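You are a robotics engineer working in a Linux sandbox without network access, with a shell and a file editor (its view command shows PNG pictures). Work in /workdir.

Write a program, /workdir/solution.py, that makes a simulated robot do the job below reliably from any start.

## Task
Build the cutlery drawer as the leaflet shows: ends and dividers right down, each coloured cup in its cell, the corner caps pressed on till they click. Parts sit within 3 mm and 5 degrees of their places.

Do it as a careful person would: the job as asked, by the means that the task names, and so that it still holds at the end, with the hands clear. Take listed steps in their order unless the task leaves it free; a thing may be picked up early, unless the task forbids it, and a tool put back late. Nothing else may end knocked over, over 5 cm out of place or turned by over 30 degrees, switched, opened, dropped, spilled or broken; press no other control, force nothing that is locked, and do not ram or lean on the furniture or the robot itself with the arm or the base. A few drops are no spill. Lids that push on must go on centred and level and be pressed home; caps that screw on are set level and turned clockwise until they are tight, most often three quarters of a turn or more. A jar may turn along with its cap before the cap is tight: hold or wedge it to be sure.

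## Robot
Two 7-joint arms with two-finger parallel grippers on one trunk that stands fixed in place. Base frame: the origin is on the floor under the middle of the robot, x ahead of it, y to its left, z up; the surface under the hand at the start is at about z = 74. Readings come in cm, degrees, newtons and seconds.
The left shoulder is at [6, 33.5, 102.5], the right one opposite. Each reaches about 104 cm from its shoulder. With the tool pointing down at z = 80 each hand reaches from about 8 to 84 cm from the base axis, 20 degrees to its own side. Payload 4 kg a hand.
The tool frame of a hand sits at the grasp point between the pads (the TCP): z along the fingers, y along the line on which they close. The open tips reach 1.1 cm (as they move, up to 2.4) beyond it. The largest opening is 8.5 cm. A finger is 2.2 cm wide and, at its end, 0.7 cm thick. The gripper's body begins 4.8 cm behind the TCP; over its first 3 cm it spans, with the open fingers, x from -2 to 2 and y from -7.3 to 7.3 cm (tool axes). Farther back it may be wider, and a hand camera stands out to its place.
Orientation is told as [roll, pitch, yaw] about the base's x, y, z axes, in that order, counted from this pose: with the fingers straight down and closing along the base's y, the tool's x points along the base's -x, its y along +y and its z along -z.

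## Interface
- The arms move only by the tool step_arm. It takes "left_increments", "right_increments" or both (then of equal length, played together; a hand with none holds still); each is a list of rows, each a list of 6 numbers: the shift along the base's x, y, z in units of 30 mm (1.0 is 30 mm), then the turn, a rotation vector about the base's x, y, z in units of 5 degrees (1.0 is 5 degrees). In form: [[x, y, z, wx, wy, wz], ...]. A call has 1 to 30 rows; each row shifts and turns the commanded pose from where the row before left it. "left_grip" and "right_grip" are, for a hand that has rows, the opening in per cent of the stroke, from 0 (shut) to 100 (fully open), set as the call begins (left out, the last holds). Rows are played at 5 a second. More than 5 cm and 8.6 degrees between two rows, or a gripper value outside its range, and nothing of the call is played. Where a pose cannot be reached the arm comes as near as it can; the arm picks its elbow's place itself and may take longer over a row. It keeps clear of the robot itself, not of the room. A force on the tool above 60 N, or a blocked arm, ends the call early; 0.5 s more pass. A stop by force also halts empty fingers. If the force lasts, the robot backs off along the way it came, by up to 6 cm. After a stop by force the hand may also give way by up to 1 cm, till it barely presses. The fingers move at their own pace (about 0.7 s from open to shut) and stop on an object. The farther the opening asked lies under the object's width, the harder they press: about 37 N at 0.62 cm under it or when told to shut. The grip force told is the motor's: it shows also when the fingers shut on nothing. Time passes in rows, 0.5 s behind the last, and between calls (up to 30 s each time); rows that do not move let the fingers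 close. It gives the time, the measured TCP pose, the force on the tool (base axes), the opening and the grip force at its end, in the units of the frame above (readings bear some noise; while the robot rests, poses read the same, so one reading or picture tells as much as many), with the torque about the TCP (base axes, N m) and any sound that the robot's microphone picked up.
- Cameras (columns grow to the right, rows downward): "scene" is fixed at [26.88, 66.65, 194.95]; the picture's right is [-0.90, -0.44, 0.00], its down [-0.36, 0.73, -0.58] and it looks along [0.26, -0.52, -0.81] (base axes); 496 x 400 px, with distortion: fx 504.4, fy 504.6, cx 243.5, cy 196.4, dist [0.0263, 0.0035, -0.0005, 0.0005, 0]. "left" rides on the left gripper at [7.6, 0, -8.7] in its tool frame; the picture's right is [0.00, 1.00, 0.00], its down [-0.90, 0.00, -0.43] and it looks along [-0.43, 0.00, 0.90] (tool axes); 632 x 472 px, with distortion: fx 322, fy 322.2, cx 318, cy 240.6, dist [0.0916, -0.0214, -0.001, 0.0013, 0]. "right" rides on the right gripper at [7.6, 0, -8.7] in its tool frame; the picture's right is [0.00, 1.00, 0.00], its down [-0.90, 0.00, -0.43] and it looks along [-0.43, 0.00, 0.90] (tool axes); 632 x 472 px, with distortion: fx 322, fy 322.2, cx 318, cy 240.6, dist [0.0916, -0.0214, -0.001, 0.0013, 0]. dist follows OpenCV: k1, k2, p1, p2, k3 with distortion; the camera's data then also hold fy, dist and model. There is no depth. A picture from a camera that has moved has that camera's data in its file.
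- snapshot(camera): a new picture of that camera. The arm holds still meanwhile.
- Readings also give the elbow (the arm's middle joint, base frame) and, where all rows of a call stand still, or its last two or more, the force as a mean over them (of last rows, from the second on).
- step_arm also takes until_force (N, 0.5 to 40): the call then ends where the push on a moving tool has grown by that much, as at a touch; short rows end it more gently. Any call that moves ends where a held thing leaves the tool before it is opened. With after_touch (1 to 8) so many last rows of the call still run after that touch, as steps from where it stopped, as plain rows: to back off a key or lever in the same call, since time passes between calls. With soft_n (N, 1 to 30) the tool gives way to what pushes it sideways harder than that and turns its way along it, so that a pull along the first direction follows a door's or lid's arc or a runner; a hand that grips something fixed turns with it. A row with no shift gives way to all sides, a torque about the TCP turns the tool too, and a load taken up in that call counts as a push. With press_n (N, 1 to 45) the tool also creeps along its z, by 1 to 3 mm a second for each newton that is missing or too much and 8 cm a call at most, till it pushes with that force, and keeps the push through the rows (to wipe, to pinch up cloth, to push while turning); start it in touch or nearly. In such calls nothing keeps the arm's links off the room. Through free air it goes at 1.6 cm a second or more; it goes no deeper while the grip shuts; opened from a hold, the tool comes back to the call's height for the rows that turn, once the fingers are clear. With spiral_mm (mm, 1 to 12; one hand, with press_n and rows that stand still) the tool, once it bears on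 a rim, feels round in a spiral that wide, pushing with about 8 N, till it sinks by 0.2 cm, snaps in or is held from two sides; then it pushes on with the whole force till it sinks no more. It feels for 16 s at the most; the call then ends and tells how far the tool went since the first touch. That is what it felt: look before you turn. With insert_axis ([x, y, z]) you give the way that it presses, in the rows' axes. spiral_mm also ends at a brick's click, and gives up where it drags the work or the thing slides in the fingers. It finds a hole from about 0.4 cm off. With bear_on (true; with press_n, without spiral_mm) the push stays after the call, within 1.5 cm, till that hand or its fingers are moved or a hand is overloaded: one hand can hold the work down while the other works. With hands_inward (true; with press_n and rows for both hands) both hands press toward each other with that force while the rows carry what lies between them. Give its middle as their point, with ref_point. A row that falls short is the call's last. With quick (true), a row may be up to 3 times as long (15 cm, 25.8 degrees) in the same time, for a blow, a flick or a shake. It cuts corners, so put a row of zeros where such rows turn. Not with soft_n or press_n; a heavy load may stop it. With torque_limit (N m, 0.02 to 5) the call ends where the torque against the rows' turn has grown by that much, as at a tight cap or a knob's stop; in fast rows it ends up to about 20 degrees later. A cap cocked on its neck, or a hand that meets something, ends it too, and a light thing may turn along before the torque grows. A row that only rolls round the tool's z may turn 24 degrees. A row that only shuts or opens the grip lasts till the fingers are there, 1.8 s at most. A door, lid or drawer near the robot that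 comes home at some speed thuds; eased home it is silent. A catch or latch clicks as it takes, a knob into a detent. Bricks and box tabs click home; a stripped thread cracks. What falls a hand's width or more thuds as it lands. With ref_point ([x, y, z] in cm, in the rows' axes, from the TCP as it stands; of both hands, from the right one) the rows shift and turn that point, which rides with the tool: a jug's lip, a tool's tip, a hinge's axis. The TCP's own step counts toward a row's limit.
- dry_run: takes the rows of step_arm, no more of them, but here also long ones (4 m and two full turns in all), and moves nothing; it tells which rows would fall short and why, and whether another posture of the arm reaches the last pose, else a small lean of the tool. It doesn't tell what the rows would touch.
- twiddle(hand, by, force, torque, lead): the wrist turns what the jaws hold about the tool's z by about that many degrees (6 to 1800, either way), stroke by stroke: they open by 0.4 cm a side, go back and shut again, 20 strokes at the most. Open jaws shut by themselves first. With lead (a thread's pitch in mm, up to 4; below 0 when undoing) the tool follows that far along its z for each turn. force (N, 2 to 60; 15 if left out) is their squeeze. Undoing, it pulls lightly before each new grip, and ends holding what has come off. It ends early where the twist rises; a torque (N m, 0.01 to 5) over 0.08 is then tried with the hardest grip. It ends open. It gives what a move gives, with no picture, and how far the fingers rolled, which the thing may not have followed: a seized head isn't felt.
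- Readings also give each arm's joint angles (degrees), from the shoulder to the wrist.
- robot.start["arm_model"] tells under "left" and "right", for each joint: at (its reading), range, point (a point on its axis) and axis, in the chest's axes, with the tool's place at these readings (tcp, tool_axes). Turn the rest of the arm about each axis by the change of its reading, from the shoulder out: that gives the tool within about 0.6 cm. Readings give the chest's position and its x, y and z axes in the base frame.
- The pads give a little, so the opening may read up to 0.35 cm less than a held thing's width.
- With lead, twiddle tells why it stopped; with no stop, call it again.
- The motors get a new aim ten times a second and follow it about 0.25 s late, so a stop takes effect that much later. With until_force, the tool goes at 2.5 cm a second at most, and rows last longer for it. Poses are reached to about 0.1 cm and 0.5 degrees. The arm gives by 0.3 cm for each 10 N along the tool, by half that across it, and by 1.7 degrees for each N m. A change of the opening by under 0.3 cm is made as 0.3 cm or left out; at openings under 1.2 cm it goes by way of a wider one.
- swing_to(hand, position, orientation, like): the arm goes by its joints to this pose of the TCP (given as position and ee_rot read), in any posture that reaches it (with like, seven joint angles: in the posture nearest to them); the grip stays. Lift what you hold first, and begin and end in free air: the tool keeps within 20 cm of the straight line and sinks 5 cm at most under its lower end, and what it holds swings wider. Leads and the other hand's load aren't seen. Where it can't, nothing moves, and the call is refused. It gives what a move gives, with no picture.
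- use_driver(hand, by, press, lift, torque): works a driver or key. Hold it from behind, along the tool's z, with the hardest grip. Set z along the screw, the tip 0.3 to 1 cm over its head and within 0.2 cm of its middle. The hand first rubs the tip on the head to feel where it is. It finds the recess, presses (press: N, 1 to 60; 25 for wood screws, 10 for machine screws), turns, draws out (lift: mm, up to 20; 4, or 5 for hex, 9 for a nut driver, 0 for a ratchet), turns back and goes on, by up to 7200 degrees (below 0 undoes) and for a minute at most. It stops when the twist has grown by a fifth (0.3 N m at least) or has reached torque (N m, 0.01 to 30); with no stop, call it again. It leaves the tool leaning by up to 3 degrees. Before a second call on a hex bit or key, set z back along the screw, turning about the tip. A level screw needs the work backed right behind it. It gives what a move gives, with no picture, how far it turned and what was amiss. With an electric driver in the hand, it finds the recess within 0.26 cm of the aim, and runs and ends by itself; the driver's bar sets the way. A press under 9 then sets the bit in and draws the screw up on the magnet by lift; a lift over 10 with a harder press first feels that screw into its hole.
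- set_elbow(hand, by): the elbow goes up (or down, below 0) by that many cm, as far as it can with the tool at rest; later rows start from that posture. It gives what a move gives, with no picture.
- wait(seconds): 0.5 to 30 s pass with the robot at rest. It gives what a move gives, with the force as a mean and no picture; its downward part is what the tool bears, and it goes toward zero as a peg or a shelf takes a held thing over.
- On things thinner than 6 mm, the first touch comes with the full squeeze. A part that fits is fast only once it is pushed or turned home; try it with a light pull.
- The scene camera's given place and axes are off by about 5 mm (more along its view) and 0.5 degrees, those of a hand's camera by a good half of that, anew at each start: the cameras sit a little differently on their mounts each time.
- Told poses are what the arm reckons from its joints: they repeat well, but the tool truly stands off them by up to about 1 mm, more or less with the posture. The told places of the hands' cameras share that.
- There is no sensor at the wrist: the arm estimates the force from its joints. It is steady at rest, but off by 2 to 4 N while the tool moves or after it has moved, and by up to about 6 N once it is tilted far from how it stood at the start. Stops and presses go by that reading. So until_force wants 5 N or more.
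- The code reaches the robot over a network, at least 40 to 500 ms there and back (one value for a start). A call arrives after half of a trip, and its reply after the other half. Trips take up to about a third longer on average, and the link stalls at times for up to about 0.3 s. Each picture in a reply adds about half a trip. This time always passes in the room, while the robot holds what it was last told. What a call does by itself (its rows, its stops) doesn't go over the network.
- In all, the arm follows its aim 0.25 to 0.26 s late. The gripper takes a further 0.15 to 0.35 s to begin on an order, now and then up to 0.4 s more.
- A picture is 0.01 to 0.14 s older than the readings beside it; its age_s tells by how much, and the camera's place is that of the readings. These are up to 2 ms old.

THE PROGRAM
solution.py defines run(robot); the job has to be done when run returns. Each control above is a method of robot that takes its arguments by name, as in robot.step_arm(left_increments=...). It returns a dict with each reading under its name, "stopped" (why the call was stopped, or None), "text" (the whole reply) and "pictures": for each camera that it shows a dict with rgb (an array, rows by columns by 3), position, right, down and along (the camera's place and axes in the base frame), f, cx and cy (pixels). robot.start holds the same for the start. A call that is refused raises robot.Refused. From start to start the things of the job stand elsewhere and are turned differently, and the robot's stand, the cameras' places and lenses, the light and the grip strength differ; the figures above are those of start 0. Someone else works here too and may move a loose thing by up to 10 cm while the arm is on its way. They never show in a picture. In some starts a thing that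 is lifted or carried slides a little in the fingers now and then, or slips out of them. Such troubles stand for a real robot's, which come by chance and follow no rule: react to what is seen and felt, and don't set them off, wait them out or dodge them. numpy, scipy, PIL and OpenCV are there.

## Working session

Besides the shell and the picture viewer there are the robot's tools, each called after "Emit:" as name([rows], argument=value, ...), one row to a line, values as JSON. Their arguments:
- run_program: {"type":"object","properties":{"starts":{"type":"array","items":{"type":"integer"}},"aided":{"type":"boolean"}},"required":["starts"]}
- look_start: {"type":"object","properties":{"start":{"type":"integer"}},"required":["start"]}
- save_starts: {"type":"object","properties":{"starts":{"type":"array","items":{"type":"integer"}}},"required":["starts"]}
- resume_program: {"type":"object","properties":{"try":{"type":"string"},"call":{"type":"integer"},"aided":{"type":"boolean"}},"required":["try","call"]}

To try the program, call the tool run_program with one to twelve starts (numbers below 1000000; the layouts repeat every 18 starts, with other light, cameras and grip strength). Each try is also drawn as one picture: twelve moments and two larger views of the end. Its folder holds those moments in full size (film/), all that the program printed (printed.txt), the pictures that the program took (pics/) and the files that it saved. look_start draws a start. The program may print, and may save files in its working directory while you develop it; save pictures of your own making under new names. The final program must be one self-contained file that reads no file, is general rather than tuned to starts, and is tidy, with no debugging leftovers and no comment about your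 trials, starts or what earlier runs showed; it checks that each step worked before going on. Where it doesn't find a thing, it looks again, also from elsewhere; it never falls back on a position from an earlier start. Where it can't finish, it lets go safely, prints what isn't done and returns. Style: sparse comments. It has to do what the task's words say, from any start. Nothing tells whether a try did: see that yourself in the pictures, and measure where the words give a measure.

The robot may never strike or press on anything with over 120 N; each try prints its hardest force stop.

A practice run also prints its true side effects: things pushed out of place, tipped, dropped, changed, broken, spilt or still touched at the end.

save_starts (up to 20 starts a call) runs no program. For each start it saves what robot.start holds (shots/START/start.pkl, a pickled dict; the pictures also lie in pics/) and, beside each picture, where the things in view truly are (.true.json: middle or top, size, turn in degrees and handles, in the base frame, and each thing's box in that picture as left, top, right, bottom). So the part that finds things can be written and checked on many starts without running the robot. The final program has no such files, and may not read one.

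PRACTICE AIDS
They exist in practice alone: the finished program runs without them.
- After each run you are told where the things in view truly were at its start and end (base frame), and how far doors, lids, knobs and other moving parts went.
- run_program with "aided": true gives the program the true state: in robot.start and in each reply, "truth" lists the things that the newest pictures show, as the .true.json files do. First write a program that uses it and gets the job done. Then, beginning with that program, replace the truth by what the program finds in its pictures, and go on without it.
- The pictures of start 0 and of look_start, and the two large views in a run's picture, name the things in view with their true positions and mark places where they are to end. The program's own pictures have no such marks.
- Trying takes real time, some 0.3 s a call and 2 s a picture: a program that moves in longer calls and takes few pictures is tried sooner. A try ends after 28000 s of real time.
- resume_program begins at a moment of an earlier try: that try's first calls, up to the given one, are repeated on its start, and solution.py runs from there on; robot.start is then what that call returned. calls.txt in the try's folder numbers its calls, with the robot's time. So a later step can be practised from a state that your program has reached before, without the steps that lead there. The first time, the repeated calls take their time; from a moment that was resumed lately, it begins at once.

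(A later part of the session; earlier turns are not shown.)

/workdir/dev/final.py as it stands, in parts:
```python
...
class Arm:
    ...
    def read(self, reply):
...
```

Emit:
run_program(starts=[173,174,175,176,177,178,179,180,181,182,183,184])

```text
start 173: the program ran to its end; ended at 1384 s after 589 calls; force stops 0; side effects: none; picture: runs/067_start173/film.png
truly, at the start (base frame, cm): drawer shell middle [76.8, -1.5, 78.1], turned -100.0 degrees; drawer back middle [77.1, -27.5, 77.3], turned -92.0 degrees; cutlery drawer front middle [75.2, 30.3, 78.6], turned -89.0 degrees; cross divider middle [70.1, -35.3, 77.2], turned -27.0 degrees; long divider middle [50.7, -1.4, 77.2], turned -95.0 degrees; cross divider middle [68.0, -39.3, 77.2], turned -27.0 degrees; long divider middle [55.1, -1.8, 77.2], turned -95.0 degrees; drawer cup middle [69.1, 46.1, 77.3], turned -72.0 degrees; drawer cup middle [79.9, 41.3, 77.3], turned -104.0 degrees; drawer cup middle [57.0, 39.3, 77.3], turned 37.0 degrees; corner cap middle [50.8, 27.4, 74.6], turned -22.0 degrees; corner cap middle [56.9, 28.0, 74.6], turned 153.0 degrees; corner cap middle [53.8, -24.0, 74.6], turned -8.0 degrees; corner cap middle [54.4, -42.3, 74.6], turned 85.0 degrees; long stand middle [52.9, -1.6, 75.0], turned -95.0 degrees; short stand middle [69.0, -37.3, 75.0], turned -27.0 degrees
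truly, at the end (base frame, cm): drawer shell middle [76.8, -1.6, 78.1], turned -100.0 degrees; drawer back middle [73.5, -20.0, 78.1], turned 80.0 degrees; cutlery drawer front middle [80.6, 19.5, 79.4], turned -100.0 degrees; cross divider middle [74.7, -13.3, 77.5], turned -10.0 degrees; long divider middle [73.7, -1.0, 77.5], turned -100.0 degrees; cross divider middle [75.8, -7.0, 77.5], turned -10.0 degrees; long divider middle [80.0, -2.2, 77.5], turned -100.0 degrees; drawer cup middle [67.8, -15.4, 78.1], turned -11.0 degrees; drawer cup middle [74.1, -16.4, 78.1], turned 170.0 degrees; drawer cup middle [80.5, -17.5, 78.1], turned -10.0 degrees; corner cap middle [70.2, 18.5, 82.2], turned 38.0 degrees; corner cap middle [90.1, 14.9, 82.2], turned -104.0 degrees; corner cap middle [83.4, -21.7, 82.2], turned 60.0 degrees; corner cap middle [63.5, -18.1, 82.2], turned 127.0 degrees; long stand middle [52.9, -1.6, 75.0], turned -95.0 degrees; short stand middle [69.0, -37.3, 75.0], turned -27.0 degrees
Trying again with the teal cup: the teal cup slipped out.

start 174: the program ran to its end; ended at 1203 s after 544 calls; force stops 0; side effects: none; picture: runs/067_start174/film.png
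truly, at the start (base frame, cm): drawer shell middle [67.8, -5.6, 78.1], turned -79.0 degrees; drawer back middle [67.6, -31.0, 77.3], turned -90.0 degrees; cutlery drawer front middle [59.8, 27.5, 78.6], turned -85.0 degrees; cross divider middle [73.5, -38.5, 77.2], turned 19.0 degrees; long divider middle [45.3, 0.8, 77.2], turned -91.0 degrees; cross divider middle [74.9, -42.8, 77.2], turned 19.0 degrees; long divider middle [49.8, 0.7, 77.2], turned -91.0 degrees; drawer cup middle [61.0, 36.5, 77.3], turned -90.0 degrees; drawer cup middle [74.1, 45.4, 77.3], turned -157.0 degrees; drawer cup middle [46.8, 38.8, 77.3], turned 170.0 degrees; corner cap middle [41.4, 24.7, 74.6], turned 52.0 degrees; corner cap middle [40.4, 18.6, 74.6], turned -134.0 degrees; corner cap middle [54.4, -34.6, 74.6], turned 11.0 degrees; corner cap middle [58.7, -37.8, 74.6], turned 13.0 degrees; long stand middle [47.6, 0.8, 75.0], turned -91.0 degrees; short stand middle [74.2, -40.7, 75.0], turned 19.0 degrees
truly, at the end (base frame, cm): drawer shell middle [67.9, -5.6, 78.1], turned -79.0 degrees; drawer back middle [71.4, -23.8, 78.1], turned 101.0 degrees; cutlery drawer front middle [63.7, 15.5, 79.4], turned -79.0 degrees; cross divider middle [70.2, -17.2, 77.5], turned 11.0 degrees; long divider middle [64.7, -6.2, 77.6], turned -79.0 degrees; cross divider middle [68.9, -11.0, 77.5], turned 11.0 degrees; long divider middle [71.0, -5.0, 77.5], turned -79.0 degrees; drawer cup middle [64.6, -21.6, 78.1], turned 102.0 degrees; drawer cup middle [70.8, -20.5, 78.1], turned -169.0 degrees; drawer cup middle [77.1, -19.2, 78.1], turned 101.0 degrees; corner cap middle [54.4, 10.8, 82.2], turned 48.0 degrees; corner cap middle [74.2, 14.6, 82.2], turned 28.0 degrees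; corner cap middle [61.5, -25.8, 82.2], turned -128.0 degrees; corner cap middle [81.3, -21.9, 82.2], turned -31.0 degrees; long stand middle [47.5, 0.8, 75.0], turned -91.0 degrees

start 175: the program ran to its end; ended at 1415 s after 560 calls; force stops 0; side effects: none; picture: runs/067_start175/film.png
truly, at the start (base frame, cm): drawer shell middle [65.6, -7.5, 78.1], turned -93.0 degrees; drawer back middle [69.0, -31.3, 77.3], turned -88.0 degrees; cutlery drawer front middle [69.4, 19.0, 78.6], turned -93.0 degrees; cross divider middle [65.7, -40.7, 77.2], turned 27.0 degrees; long divider middle [40.6, -2.6, 77.2], turned -87.0 degrees; cross divider middle [67.8, -44.7, 77.2], turned 27.0 degrees; long divider middle [45.1, -2.4, 77.2], turned -87.0 degrees; drawer cup middle [59.9, 47.9, 77.3], turned -48.0 degrees; drawer cup middle [68.5, 37.7, 77.3], turned -27.0 degrees; drawer cup middle [52.4, 34.1, 77.3], turned 4.0 degrees; corner cap middle [51.9, 25.1, 74.6], turned 141.0 degrees; corner cap middle [43.0, 26.8, 74.6], turned 140.0 degrees; corner cap middle [42.4, -29.0, 74.6], turned -134.0 degrees; corner cap middle [55.6, -32.7, 74.6], turned 179.0 degrees; long stand middle [42.9, -2.5, 75.0], turned -87.0 degrees; short stand middle [66.8, -42.7, 75.0], turned 27.0 degrees
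truly, at the end (base frame, cm): drawer shell middle [65.6, -7.7, 78.1], turned -93.0 degrees; drawer back middle [64.7, -26.3, 78.1], turned 87.0 degrees; cutlery drawer front middle [66.6, 13.8, 79.4], turned -93.0 degrees; cross divider middle [65.3, -13.2, 77.5], turned -3.0 degrees; long divider middle [62.4, -7.5, 77.5], turned -93.0 degrees; cross divider middle [65.0, -19.6, 77.5], turned -3.0 degrees; long divider middle [68.8, -7.9, 77.6], turned -93.0 degrees; drawer cup middle [58.5, -22.4, 78.1], turned -3.0 degrees; drawer cup middle [64.9, -22.7, 78.1], turned -93.0 degrees; drawer cup middle [71.2, -23.0, 78.1], turned -3.0 degrees; corner cap middle [76.6, 10.3, 82.2], turned -89.0 degrees; corner cap middle [56.4, 11.4, 82.2], turned 138.0 degrees; corner cap middle [54.6, -25.8, 82.2], turned -123.0 degrees; corner cap middle [74.7, -26.8, 82.2], turned 126.0 degrees; long stand middle [42.8, -2.5, 75.0], turned -87.0 degrees

start 176: the program ran to its end; ended at 1394 s after 549 calls; force stops 0; side effects: none; picture: runs/067_start176/film.png
truly, at the start (base frame, cm): drawer shell middle [68.2, 0.1, 78.1], turned 97.0 degrees; drawer back middle [72.3, -29.2, 77.3], turned -101.0 degrees; cutlery drawer front middle [76.0, 29.8, 78.6], turned -87.0 degrees; cross divider middle [59.7, -40.1, 77.2], turned -19.0 degrees; long divider middle [43.1, -10.2, 77.2], turned -80.0 degrees; cross divider middle [58.3, -44.3, 77.2], turned -19.0 degrees; long divider middle [47.5, -9.4, 77.2], turned -80.0 degrees; drawer cup middle [57.0, 31.6, 77.3], turned -46.0 degrees; drawer cup middle [71.6, 47.4, 77.3], turned -134.0 degrees; drawer cup middle [52.1, 42.9, 77.3], turned 97.0 degrees; corner cap middle [47.7, 27.4,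 74.6], turned -77.0 degrees; corner cap middle [43.8, 22.4, 74.6], turned -153.0 degrees; corner cap middle [58.7, -24.7, 74.6], turned 144.0 degrees; corner cap middle [52.6, -31.5, 74.6], turned -67.0 degrees; long stand middle [45.3, -9.8, 75.0], turned -80.0 degrees; short stand middle [59.0, -42.2, 75.0], turned -19.0 degrees
truly, at the end (base frame, cm): drawer shell middle [68.1, 0.1, 78.1], turned 97.0 degrees; drawer back middle [65.9, 18.6, 78.1], turned -83.0 degrees; cutlery drawer front middle [70.6, -21.2, 79.4], turned 97.0 degrees; cross divider middle [67.4, 5.6, 77.5], turned 7.0 degrees; long divider middle [64.9, -0.2, 77.5], turned 97.0 degrees; cross divider middle [66.7, 12.0, 77.5], turned -173.0 degrees; long divider middle [71.2, 0.5, 77.5], turned 97.0 degrees; drawer cup middle [72.6, 15.9, 78.1], turned -83.0 degrees; drawer cup middle [66.2, 15.1, 78.1], turned -173.0 degrees; drawer cup middle [59.9, 14.4, 78.1], turned 96.0 degrees; corner cap middle [55.9, 17.4, 82.2], turned -169.0 degrees; corner cap middle [75.9, 19.8, 82.2], turned -52.0 degrees; corner cap middle [60.2, -19.5, 82.2], turned 164.0 degrees; corner cap middle [80.3, -17.2, 82.2], turned -154.0 degrees; long stand middle [45.2, -9.8, 75.0], turned -80.0 degrees

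start 177: the program ran to its end; ended at 1461 s after 599 calls; force stops 0; side effects: none; picture: runs/067_start177/film.png
truly, at the start (base frame, cm): drawer shell middle [73.2, -4.6, 78.1], turned -94.0 degrees; drawer back middle [75.7, -31.3, 77.3], turned -91.0 degrees; cutlery drawer front middle [75.9, 22.0, 78.6], turned 92.0 degrees; cross divider middle [66.8, -39.7, 77.2], turned -15.0 degrees; long divider middle [49.3, -6.2, 77.2], turned -91.0 degrees; cross divider middle [65.6, -44.1, 77.2], turned -15.0 degrees; long divider middle [53.8, -6.3, 77.2], turned -91.0 degrees; drawer cup middle [72.4, 40.9, 77.3], turned 38.0 degrees; drawer cup middle [89.9, 35.3, 77.3], turned 154.0 degrees; drawer cup middle [55.5, 46.1, 77.3], turned -122.0 degrees; corner cap middle [51.5, 39.1, 74.6], turned -158.0 degrees; corner cap middle [55.5, 29.3, 74.6], turned 65.0 degrees; corner cap middle [52.2, -27.7, 74.6], turned 44.0 degrees; corner cap middle [58.8, -29.7, 74.6], turned 108.0 degrees; long stand middle [51.5, -6.2, 75.0], turned -91.0 degrees; short stand middle [66.2, -41.9, 75.0], turned -15.0 degrees
truly, at the end (base frame, cm): drawer shell middle [73.2, -4.7, 78.1], turned -94.0 degrees; drawer back middle [71.9, -23.2, 78.1], turned 86.0 degrees; cutlery drawer front middle [74.7, 16.8, 79.4], turned -94.0 degrees; cross divider middle [72.4, -16.5, 77.5], turned -4.0 degrees; long divider middle [70.0, -4.5, 77.5], turned -94.0 degrees; cross divider middle [72.8, -10.1, 77.5], turned -4.0 degrees; long divider middle [76.4, -4.8, 77.5], turned -94.0 degrees; drawer cup middle [65.8, -19.2, 78.1], turned 86.0 degrees; drawer cup middle [72.2, -19.7, 78.1], turned 176.0 degrees; drawer cup middle [78.5, -20.2, 78.1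], turned 85.0 degrees; corner cap middle [64.4, 14.6, 82.2], turned -21.0 degrees; corner cap middle [84.6, 13.2, 82.2], turned 162.0 degrees; corner cap middle [61.8, -22.5, 82.2], turned -65.0 degrees; corner cap middle [82.0, -23.9, 82.2], turned -161.0 degrees; long stand middle [51.6, -6.2, 75.0], turned -91.0 degrees; short stand middle [66.2, -41.9, 75.0], turned -15.0 degrees
Trying again with a corner cap: the corner cap is not where it was.

start 178: the program ran to its end; ended at 1765 s after 697 calls; force stops 0; side effects: none; picture: runs/067_start178/film.png
truly, at the start (base frame, cm): drawer shell middle [67.2, -7.3, 78.1], turned -86.0 degrees; drawer back middle [62.1, -31.7, 77.3], turned -92.0 degrees; cutlery drawer front middle [64.2, 20.2, 78.6], turned -96.0 degrees; cross divider middle [61.5, -37.9, 77.2], turned -8.0 degrees; long divider middle [43.9, -9.3, 77.2], turned -85.0 degrees; cross divider middle [60.9, -42.4, 77.2], turned -8.0 degrees; long divider middle [48.4, -8.9, 77.2], turned -85.0 degrees; drawer cup middle [49.9, 32.9, 77.3], turned 64.0 degrees; drawer cup middle [78.9, 36.4, 77.3], turned 31.0 degrees; drawer cup middle [46.5, 46.1, 77.3], turned 120.0 degrees; corner cap middle [40.3, 27.0, 74.6], turned 161.0 degrees; corner cap middle [44.0, 17.1, 74.6], turned -145.0 degrees; corner cap middle [39.1, -32.9, 74.6], turned -172.0 degrees; corner cap middle [45.8, -40.1, 74.6], turned -77.0 degrees; long stand middle [46.2, -9.1, 75.0], turned -85.0 degrees; short stand middle [61.2, -40.1, 75.0], turned -8.0 degrees
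truly, at the end (base frame, cm): drawer shell middle [67.1, -7.0, 78.1], turned -87.0 degrees; drawer back middle [68.2, -25.6, 78.1], turned 93.0 degrees; cutlery drawer front middle [65.8, 14.5, 79.4], turned -87.0 degrees; cross divider middle [67.8, -18.8, 77.5], turned 4.0 degrees; long divider middle [63.9, -7.1, 77.5], turned -87.0 degrees; cross divider middle [67.4, -12.4, 77.5], turned 4.0 degrees; long divider middle [70.3, -6.7, 77.5], turned -87.0 degrees; drawer cup middle [61.6, -22.4, 78.1], turned 93.0 degrees; drawer cup middle [67.9, -22.0, 78.1], turned 3.0 degrees; drawer cup middle [74.4, -21.7, 78.1], turned -176.0 degrees; corner cap middle [55.9, 11.0, 82.2], turned -85.0 degrees; corner cap middle [76.0, 12.2, 82.2], turned 74.0 degrees; corner cap middle [58.1, -26.1, 82.2], turned 164.0 degrees; corner cap middle [78.2, -24.9, 82.2], turned -164.0 degrees; long stand middle [46.1, -9.1, 75.0], turned -85.0 degrees; short stand middle [61.2, -40.1, 75.0], turned -8.0 degrees
Trying again with a long divider: the long divider is not where it was.
Trying again with a long divider: the long divider does not go in.
Trying again with a corner cap: the corner cap is not where it was.

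start 179: the program ran to its end; ended at 1322 s after 568 calls; force stops 0; side effects: none; picture: runs/067_start179/film.png
truly, at the start (base frame, cm): drawer shell middle [67.8, -16.2, 78.1], turned -89.0 degrees; drawer back middle [65.3, -40.8, 77.3], turned -88.0 degrees; cutlery drawer front middle [68.1, 13.3, 78.6], turned 103.0 degrees; cross divider middle [67.0, -51.3, 77.2], turned 34.0 degrees; long divider middle [43.9, -17.5, 77.2], turned -76.0 degrees; cross divider middle [69.5, -55.0, 77.2], turned 34.0 degrees; long divider middle [48.2, -16.5, 77.2], turned -76.0 degrees; drawer cup middle [62.0, 26.3, 77.3], turned -93.0 degrees; drawer cup middle [85.8, 19.8, 77.3], turned -95.0 degrees; drawer cup middle [46.1, 26.5, 77.3], turned 70.0 degrees; corner cap middle [51.8, 8.8, 74.6], turned 17.0 degrees; corner cap middle [40.1, 12.3, 74.6], turned -133.0 degrees; corner cap middle [54.3, -44.7, 74.6], turned 9.0 degrees; corner cap middle [47.4, -61.0, 74.6], turned 126.0 degrees; long stand middle [46.1, -17.0, 75.0], turned -76.0 degrees
truly, at the end (base frame, cm): drawer shell middle [67.9, -16.2, 78.1], turned -89.0 degrees; drawer back middle [68.1, -34.8, 78.1], turned 91.0 degrees; cutlery drawer front middle [67.6, 5.3, 79.4], turned -89.0 degrees; cross divider middle [68.0, -28.1, 77.5], turned 1.0 degrees; long divider middle [64.7, -16.2, 77.5], turned -89.0 degrees; cross divider middle [67.9, -21.7, 77.5], turned 1.0 degrees; long divider middle [71.1, -16.1, 77.5], turned -89.0 degrees; drawer cup middle [61.7, -31.3, 78.1], turned -90.0 degrees; drawer cup middle [68.0, -31.3, 78.1], turned -89.0 degrees; drawer cup middle [74.4, -31.2, 78.1], turned 1.0 degrees; corner cap middle [77.8, 2.5, 82.2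], turned 160.0 degrees; corner cap middle [57.6, 2.3, 82.2], turned -152.0 degrees; corner cap middle [78.2, -34.7, 82.2], turned 106.0 degrees; corner cap middle [58.0, -34.9, 82.2], turned 46.0 degrees; long stand middle [46.1, -17.0, 75.0], turned -76.0 degrees

start 180: the program ran to its end; ended at 1435 s after 595 calls; force stops 0; side effects: none; picture: runs/067_start180/film.png
truly, at the start (base frame, cm): drawer shell middle [71.0, -10.9, 78.1], turned -90.0 degrees; drawer back middle [77.4, -36.9, 77.3], turned -92.0 degrees; cutlery drawer front middle [67.7, 18.6, 78.6], turned -112.0 degrees; cross divider middle [66.5, -46.3, 77.2], turned -25.0 degrees; long divider middle [49.7, -13.0, 77.2], turned -100.0 degrees; cross divider middle [64.6, -50.4, 77.2], turned -25.0 degrees; long divider middle [54.1, -13.7, 77.2], turned -100.0 degrees; drawer cup middle [64.6, 35.4, 77.3], turned -90.0 degrees; drawer cup middle [82.0, 32.3, 77.3], turned -98.0 degrees; drawer cup middle [54.3, 32.4, 77.3], turned -111.0 degrees; corner cap middle [47.8, 15.5, 74.6], turned 176.0 degrees; corner cap middle [50.1, 10.3, 74.6], turned 159.0 degrees; corner cap middle [57.3, -35.9, 74.6], turned 12.0 degrees; corner cap middle [45.1, -41.8, 74.6], turned 98.0 degrees; long stand middle [51.9, -13.4, 75.0], turned -100.0 degrees; short stand middle [65.5, -48.3, 75.0], turned -25.0 degrees
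truly, at the end (base frame, cm): drawer shell middle [71.0, -11.0, 78.1], turned -91.0 degrees; drawer back middle [70.9, -29.6, 78.1], turned 89.0 degrees; cutlery drawer front middle [71.2, 10.5, 79.4], turned -91.0 degrees; cross divider middle [71.0, -16.5, 77.5], turned -1.0 degrees; long divider middle [67.8, -11.0, 77.5], turned -91.0 degrees; cross divider middle [70.9, -22.9, 77.5], turned 0.0 degrees; long divider middle [74.2, -11.0, 77.5], turned -91.0 degrees; drawer cup middle [64.6, -26.0, 78.1], turned 180.0 degrees; drawer cup middle [70.9, -26.0, 78.1], turned -90.0 degrees; drawer cup middle [77.3, -26.2, 78.1], turned 180.0 degrees; corner cap middle [61.1, 7.7, 82.2], turned -179.0 degrees; corner cap middle [81.3, 7.5, 82.2], turned 30.0 degrees; corner cap middle [80.9, -29.6, 82.2], turned -44.0 degrees; corner cap middle [60.7, -29.5, 82.2], turned 101.0 degrees; long stand middle [51.9, -13.4, 75.0], turned -100.0 degrees
Trying again with the teal cup: the teal cup slipped out.

start 181: the program ran to its end; ended at 1729 s after 733 calls; force stops 0; side effects: none; picture: runs/067_start181/film.png
truly, at the start (base frame, cm): drawer shell middle [65.5, -2.0, 78.1], turned -85.0 degrees; drawer back middle [63.0, -25.5, 77.3], turned -90.0 degrees; cutlery drawer front middle [65.1, 29.1, 78.6], turned -104.0 degrees; cross divider middle [66.8, -33.2, 77.2], turned -27.0 degrees; long divider middle [42.1, 8.0, 77.2], turned -98.0 degrees; cross divider middle [64.8, -37.2, 77.2], turned -27.0 degrees; long divider middle [46.6, 7.3, 77.2], turned -98.0 degrees; drawer cup middle [62.9, 45.5, 77.3], turned 87.0 degrees; drawer cup middle [76.6, 41.2, 77.3], turned -85.0 degrees; drawer cup middle [49.1, 45.8, 77.3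], turned 88.0 degrees; corner cap middle [55.3, 43.0, 74.6], turned -141.0 degrees; corner cap middle [42.8, 30.6, 74.6], turned -2.0 degrees; corner cap middle [40.9, -18.5, 74.6], turned -166.0 degrees; corner cap middle [45.7, -30.5, 74.6], turned -28.0 degrees; long stand middle [44.3, 7.6, 75.0], turned -98.0 degrees; short stand middle [65.8, -35.2, 75.0], turned -27.0 degrees
truly, at the end (base frame, cm): drawer shell middle [65.6, -2.0, 78.1], turned -85.0 degrees; drawer back middle [67.3, -20.5, 78.1], turned 95.0 degrees; cutlery drawer front middle [63.7, 19.4, 79.4], turned -85.0 degrees; cross divider middle [66.7, -13.8, 77.5], turned 5.0 degrees; long divider middle [68.8, -1.7, 77.5], turned -85.0 degrees; cross divider middle [66.1, -7.4, 77.5], turned 5.0 degrees; long divider middle [62.4, -2.3, 77.5], turned -85.0 degrees; drawer cup middle [60.7, -17.6, 78.1], turned -86.0 degrees; drawer cup middle [67.1, -16.9, 78.1], turned -85.0 degrees; drawer cup middle [73.4, -16.4, 78.1], turned 5.0 degrees; corner cap middle [74.0, 17.5, 82.2], turned -22.0 degrees; corner cap middle [53.8, 15.6, 82.2], turned -170.0 degrees; corner cap middle [57.2, -21.4, 82.2], turned 148.0 degrees; corner cap middle [77.4, -19.6, 82.2], turned 77.0 degrees; long stand middle [44.3, 7.6, 75.0], turned -98.0 degrees; short stand middle [65.8, -35.3, 75.0], turned -27.0 degrees
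Trying again with the teal cup: the teal cup slipped out.
Trying again with a corner cap: the corner cap slipped out.
Trying again with a corner cap: there is no way to bring the corner cap to its place.

start 182: the program ran to its end; ended at 1308 s after 576 calls; force stops 0; side effects: none; picture: runs/067_start182/film.png
truly, at the start (base frame, cm): drawer shell middle [60.2, -8.2, 78.1], turned -106.0 degrees; drawer back middle [65.4, -35.1, 77.3], turned -81.0 degrees; cutlery drawer front middle [53.8, 21.1, 78.6], turned -82.0 degrees; cross divider middle [62.2, -45.1, 77.2], turned 8.0 degrees; long divider middle [34.9, -12.0, 77.2], turned -91.0 degrees; cross divider middle [62.8, -49.5, 77.2], turned 8.0 degrees; long divider middle [39.4, -12.1, 77.2], turned -91.0 degrees; drawer cup middle [54.8, 37.7, 77.3], turned -61.0 degrees; drawer cup middle [80.6, 21.3, 77.3], turned 152.0 degrees; drawer cup middle [39.3, 36.7, 77.3], turned 90.0 degrees; corner cap middle [37.3, 20.9, 74.6], turned 54.0 degrees; corner cap middle [35.5, 12.2, 74.6], turned -118.0 degrees; corner cap middle [50.2, -40.2, 74.6], turned -77.0 degrees; corner cap middle [38.8, -51.3, 74.6], turned -78.0 degrees; long stand middle [37.2, -12.0, 75.0], turned -91.0 degrees; short stand middle [62.5, -47.3, 75.0], turned 8.0 degrees
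truly, at the end (base frame, cm): drawer shell middle [60.2, -8.1, 78.1], turned -106.0 degrees; drawer back middle [55.2, -26.0, 78.1], turned 74.0 degrees; cutlery drawer front middle [66.0, 12.6, 79.4], turned -106.0 degrees; cross divider middle [58.7, -13.4, 77.5], turned -16.0 degrees; long divider middle [57.1, -7.3, 77.5], turned -106.0 degrees; cross divider middle [57.0, -19.6, 77.5], turned -16.0 degrees; long divider middle [63.3, -9.0, 77.5], turned -106.0 degrees; drawer cup middle [49.9, -21.0, 78.1], turned 75.0 degrees; drawer cup middle [56.2, -22.6, 78.1], turned 164.0 degrees; drawer cup middle [62.4, -24.4, 78.1], turned 164.0 degrees; corner cap middle [55.5, 12.5, 82.2], turned -1.0 degrees; corner cap middle [74.9, 7.1, 82.2], turned 28.0 degrees; corner cap middle [64.9, -28.7, 82.2], turned -58.0 degrees; corner cap middle [45.5, -23.3, 82.2], turned -150.0 degrees; long stand middle [37.2, -12.0, 75.0], turned -91.0 degrees
Trying again with the teal cup: the teal cup has slid too far in the fingers.
Trying again with the red cup: the red cup has slid too far in the fingers.

start 183: the program ran to its end; ended at 1458 s after 683 calls; force stops 0; side effects: none; picture: runs/067_start183/film.png
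truly, at the start (base frame, cm): drawer shell middle [62.3, -11.9, 78.1], turned 78.0 degrees; drawer back middle [58.0, -35.5, 77.3], turned -90.0 degrees; cutlery drawer front middle [60.9, 21.9, 78.6], turned -85.0 degrees; cross divider middle [61.7, -44.2, 77.2], turned 33.0 degrees; long divider middle [37.8, -9.7, 77.2], turned -89.0 degrees; cross divider middle [64.1, -47.9, 77.2], turned 33.0 degrees; long divider middle [42.3, -9.6, 77.2], turned -89.0 degrees; drawer cup middle [60.1, 31.8, 77.3], turned -93.0 degrees; drawer cup middle [82.7, 31.7, 77.3], turned 141.0 degrees; drawer cup middle [45.0, 38.1, 77.3], turned 21.0 degrees; corner cap middle [36.6, 25.9, 74.6], turned -119.0 degrees; corner cap middle [59.1, 13.8, 74.6], turned 84.0 degrees; corner cap middle [50.4, -43.9, 74.6], turned 48.0 degrees; corner cap middle [35.7, -34.4, 74.6], turned -23.0 degrees; short stand middle [62.9, -46.0, 75.0], turned 33.0 degrees; long stand middle [40.1, -9.7, 75.0], turned -89.0 degrees
truly, at the end (base frame, cm): drawer shell middle [62.5, -11.8, 78.1], turned 78.0 degrees; drawer back middle [66.2, 6.5, 78.1], turned -102.0 degrees; cutlery drawer front middle [58.0, -32.8, 79.4], turned 78.0 degrees; cross divider middle [63.6, -6.4, 77.5], turned -12.0 degrees; long divider middle [65.5, -12.4, 77.5], turned 78.0 degrees; cross divider middle [64.9, -0.1, 77.5], turned -12.0 degrees; long divider middle [59.3, -11.1, 77.5], turned 78.0 degrees; drawer cup middle [71.8, 1.6, 78.1], turned 169.0 degrees; drawer cup middle [65.5, 3.0, 78.1], turned 78.0 degrees; drawer cup middle [59.3, 4.3, 78.1], turned 168.0 degrees; corner cap middle [76.2, 4.4, 82.2], turned 155.0 degrees; corner cap middle [56.4, 8.5, 82.2], turned 73.0 degrees; corner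 cap middle [48.8, -27.9, 82.2], turned 105.0 degrees; corner cap middle [68.5, -32.1, 82.2], turned 56.0 degrees; long stand middle [40.1, -9.7, 75.0], turned -89.0 degrees
Trying again with a corner cap: the corner cap is not where it was.

start 184: the program ran to its end; ended at 1685 s after 683 calls; force stops 0; side effects: none; picture: runs/067_start184/film.png
truly, at the start (base frame, cm): drawer shell middle [61.2, -15.0, 78.1], turned 79.0 degrees; drawer back middle [61.8, -42.8, 77.3], turned -92.0 degrees; cutlery drawer front middle [60.1, 14.1, 78.6], turned -97.0 degrees; cross divider middle [57.7, -50.6, 77.2], turned 14.0 degrees; long divider middle [35.3, -17.5, 77.2], turned -91.0 degrees; cross divider middle [58.8, -55.0, 77.2], turned 14.0 degrees; long divider middle [39.8, -17.6, 77.2], turned -91.0 degrees; drawer cup middle [55.6, 26.6, 77.3], turned -21.0 degrees; drawer cup middle [74.6, 29.9, 77.3], turned -129.0 degrees; drawer cup middle [41.8, 21.8, 77.3], turned -101.0 degrees; corner cap middle [39.6, 13.8, 74.6], turned -29.0 degrees; corner cap middle [33.4, 4.0, 74.6], turned 59.0 degrees; corner cap middle [45.4, -40.6, 74.6], turned -69.0 degrees; corner cap middle [36.8, -42.2, 74.6], turned 135.0 degrees; short stand middle [58.2, -52.8, 75.0], turned 14.0 degrees; long stand middle [37.5, -17.5, 75.0], turned -91.0 degrees
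truly, at the end (base frame, cm): drawer shell middle [61.3, -15.0, 78.1], turned 79.0 degrees; drawer back middle [64.9, 3.3, 78.1], turned -101.0 degrees; cutlery drawer front middle [57.0, -36.0, 79.4], turned 79.0 degrees; cross divider middle [62.3, -9.6, 77.5], turned -11.0 degrees; long divider middle [64.4, -15.6, 77.6], turned 79.0 degrees; cross divider middle [63.6, -3.3, 77.5], turned -11.0 degrees; long divider middle [58.1, -14.3, 77.5], turned 79.0 degrees; drawer cup middle [70.6, -1.3, 78.1], turned 169.0 degrees; drawer cup middle [64.3, -0.2, 78.1], turned 169.0 degrees; drawer cup middle [58.0, 1.0, 78.1], turned 169.0 degrees; corner cap middle [55.0, 5.3, 82.2], turned -157.0 degrees; corner cap middle [74.8, 1.3, 82.2], turned -38.0 degrees; corner cap middle [47.7, -31.2, 82.2], turned 60.0 degrees; corner cap middle [67.5, -35.2, 82.2], turned -86.0 degrees; long stand middle [37.5, -17.5, 75.0], turned -91.0 degrees
Trying again with the front: the front slipped out.
Trying again with the red cup: the red cup slipped out.
Trying again with the red cup: the red cup lies the other way round.
Trying again with the red cup: the red cup slipped out.
Trying again with a corner cap: the corner cap is not where it was.
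```

```bash
cd /workdir/dev; cmp final.py ../solution.py && cmp ../solution.py ../runs/067_start184/solution.py && cmp ../solution.py ../runs/066_start161/solution.py && echo same file
python3 - <<'E'
s=open('chk.py').read()
a=s.index('D={'); b=s.index('S=[[')
D='''D={173:"76.8 -1.6 -100|73.5 -20.0|80.6 19.5|74.7 -13.3 75.8 -7.0|73.7 -1.0 80.0 -2.2|67.8 -15.4 74.1 -16.4 80.5 -17.5|70.2 18.5 90.1 14.9 83.4 -21.7 63.5 -18.1",
174:"67.9 -5.6 -79|71.4 -23.8|63.7 15.5|70.2 -17.2 68.9 -11.0|64.7 -6.2 71.0 -5.0|64.6 -21.6 70.8 -20.5 77.1 -19.2|54.4 10.8 74.2 14.6 61.5 -25.8 81.3 -21.9",
175:"65.6 -7.7 -93|64.7 -26.3|66.6 13.8|65.3 -13.2 65.0 -19.6|62.4 -7.5 68.8 -7.9|58.5 -22.4 64.9 -22.7 71.2 -23.0|76.6 10.3 56.4 11.4 54.6 -25.8 74.7 -26.8",
176:"68.1 0.1 97|65.9 18.6|70.6 -21.2|67.4 5.6 66.7 12.0|64.9 -0.2 71.2 0.5|72.6 15.9 66.2 15.1 59.9 14.4|55.9 17.4 75.9 19.8 60.2 -19.5 80.3 -17.2",
177:"73.2 -4.7 -94|71.9 -23.2|74.7 16.8|72.4 -16.5 72.8 -10.1|70.0 -4.5 76.4 -4.8|65.8 -19.2 72.2 -19.7 78.5 -20.2|64.4 14.6 84.6 13.2 61.8 -22.5 82.0 -23.9",
178:"67.1 -7.0 -87|68.2 -25.6|65.8 14.5|67.8 -18.8 67.4 -12.4|63.9 -7.1 70.3 -6.7|61.6 -22.4 67.9 -22.0 74.4 -21.7|55.9 11.0 76.0 12.2 58.1 -26.1 78.2 -24.9",
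179:"67.9 -16.2 -89|68.1 -34.8|67.6 5.3|68.0 -28.1 67.9 -21.7|64.7 -16.2 71.1 -16.1|61.7 -31.3 68.0 -31.3 74.4 -31.2|77.8 2.5 57.6 2.3 78.2 -34.7 58.0 -34.9",
180:"71.0 -11.0 -91|70.9 -29.6|71.2 10.5|71.0 -16.5 70.9 -22.9|67.8 -11.0 74.2 -11.0|64.6 -26.0 70.9 -26.0 77.3 -26.2|61.1 7.7 81.3 7.5 80.9 -29.6 60.7 -29.5",
181:"65.6 -2.0 -85|67.3 -20.5|63.7 19.4|66.7 -13.8 66.1 -7.4|68.8 -1.7 62.4 -2.3|60.7 -17.6 67.1 -16.9 73.4 -16.4|74.0 17.5 53.8 15.6 57.2 -21.4 77.4 -19.6",
182:"60.2 -8.1 -106|55.2 -26.0|66.0 12.6|58.7 -13.4 57.0 -19.6|57.1 -7.3 63.3 -9.0|49.9 -21.0 56.2 -22.6 62.4 -24.4|55.5 12.5 74.9 7.1 64.9 -28.7 45.5 -23.3",
183:"62.5 -11.8 78|66.2 6.5|58.0 -32.8|63.6 -6.4 64.9 -0.1|65.5 -12.4 59.3 -11.1|71.8 1.6 65.5 3.0 59.3 4.3|76.2 4.4 56.4 8.5 48.8 -27.9 68.5 -32.1",
184:"61.3 -15.0 79|64.9 3.3|57.0 -36.0|62.3 -9.6 63.6 -3.3|64.4 -15.6 58.1 -14.3|70.6 -1.3 64.3 -0.2 58.0 1.0|55.0 5.3 74.8 1.3 47.7 -31.2 67.5 -35.2"}
'''
exec(s[:a]+D+s[b:])
E
cd ../runs; grep -l "Not done" 06[67]_start*/printed.txt; echo "slipped out:"; grep -c "slipped out" 06[67]_start*/printed.txt | grep -v ":0"; echo "slid:"; grep -c "slid too far" 06[67]_start*/printed.txt | grep -v ":0"; echo "moved:"; grep -c "not where it was" 06[67]_start*/printed.txt | grep -v ":0"; ls 067_start184/film; ls 067_start184/pics | tail -4
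```

```text
same file
173 [0.11 0.08 0.04 0.06 0.16 0.03]
174 [0.08 0.1  0.09 0.06 0.11 0.08]
175 [0.06 0.11 0.02 0.04 0.11 0.07]
176 [0.04 0.05 0.08 0.08 0.14 0.08]
177 [0.05 0.05 0.09 0.12 0.12 0.06]
178 [0.03 0.06 0.09 0.11 0.11 0.1 ]
179 [0.01 0.07 0.06 0.07 0.08 0.01]
180 [0.06 0.01 0.05 0.03 0.14 0.1 ]
181 [0.03 0.05 0.08 0.02 0.19 0.07]
182 [0.01 0.02 0.04 0.06 0.11 0.04]
183 [0.15 0.09 0.07 0.14 0.1  0.07]
184 [0.08 0.12 0.08 0.1  0.16 0.09]
slipped out:
066_start162/printed.txt:1
066_start163/printed.txt:1
066_start166/printed.txt:2
067_start173/printed.txt:1
067_start180/printed.txt:1
067_start181/printed.txt:2
067_start184/printed.txt:3
slid:
066_start166/printed.txt:1
066_start167/printed.txt:1
067_start182/printed.txt:2
moved:
066_start161/printed.txt:1
066_start164/printed.txt:1
066_start165/printed.txt:1
066_start169/printed.txt:1
066_start172/printed.txt:1
067_start177/printed.txt:1
067_start178/printed.txt:2
067_start183/printed.txt:1
067_start184/printed.txt:1
00_0s.png
01_41s.png
02_101s.png
03_170s.png
04_282s.png
05_396s.png
06_556s.png
07_769s.png
08_1001s.png
09_1240s.png
10_1458s.png
11_1685s.png
737_left.json
737_left.png
741_right.json
741_right.png
```

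View /workdir/runs/067_start184/film.png

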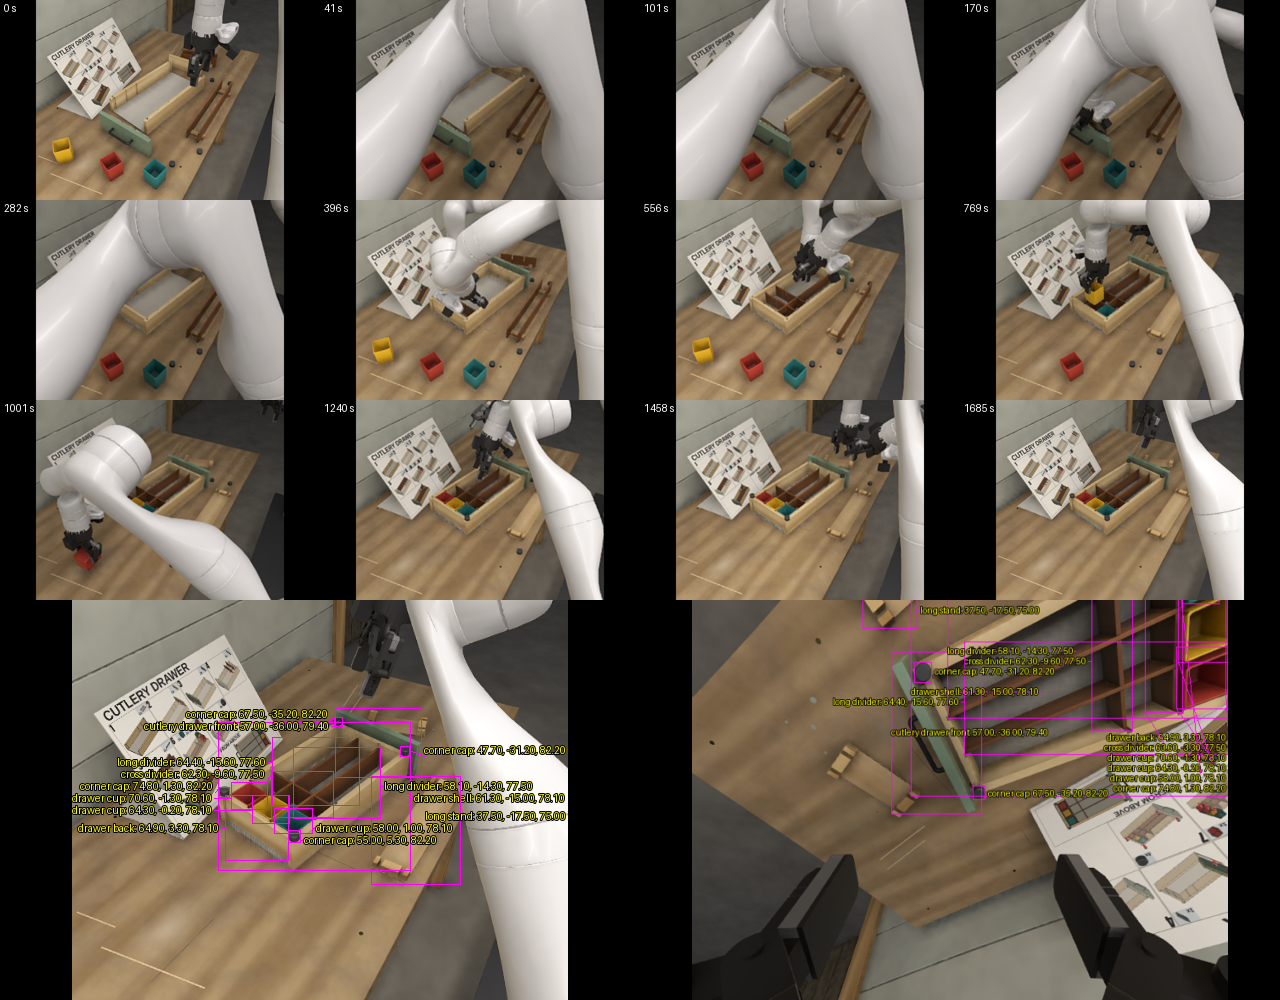

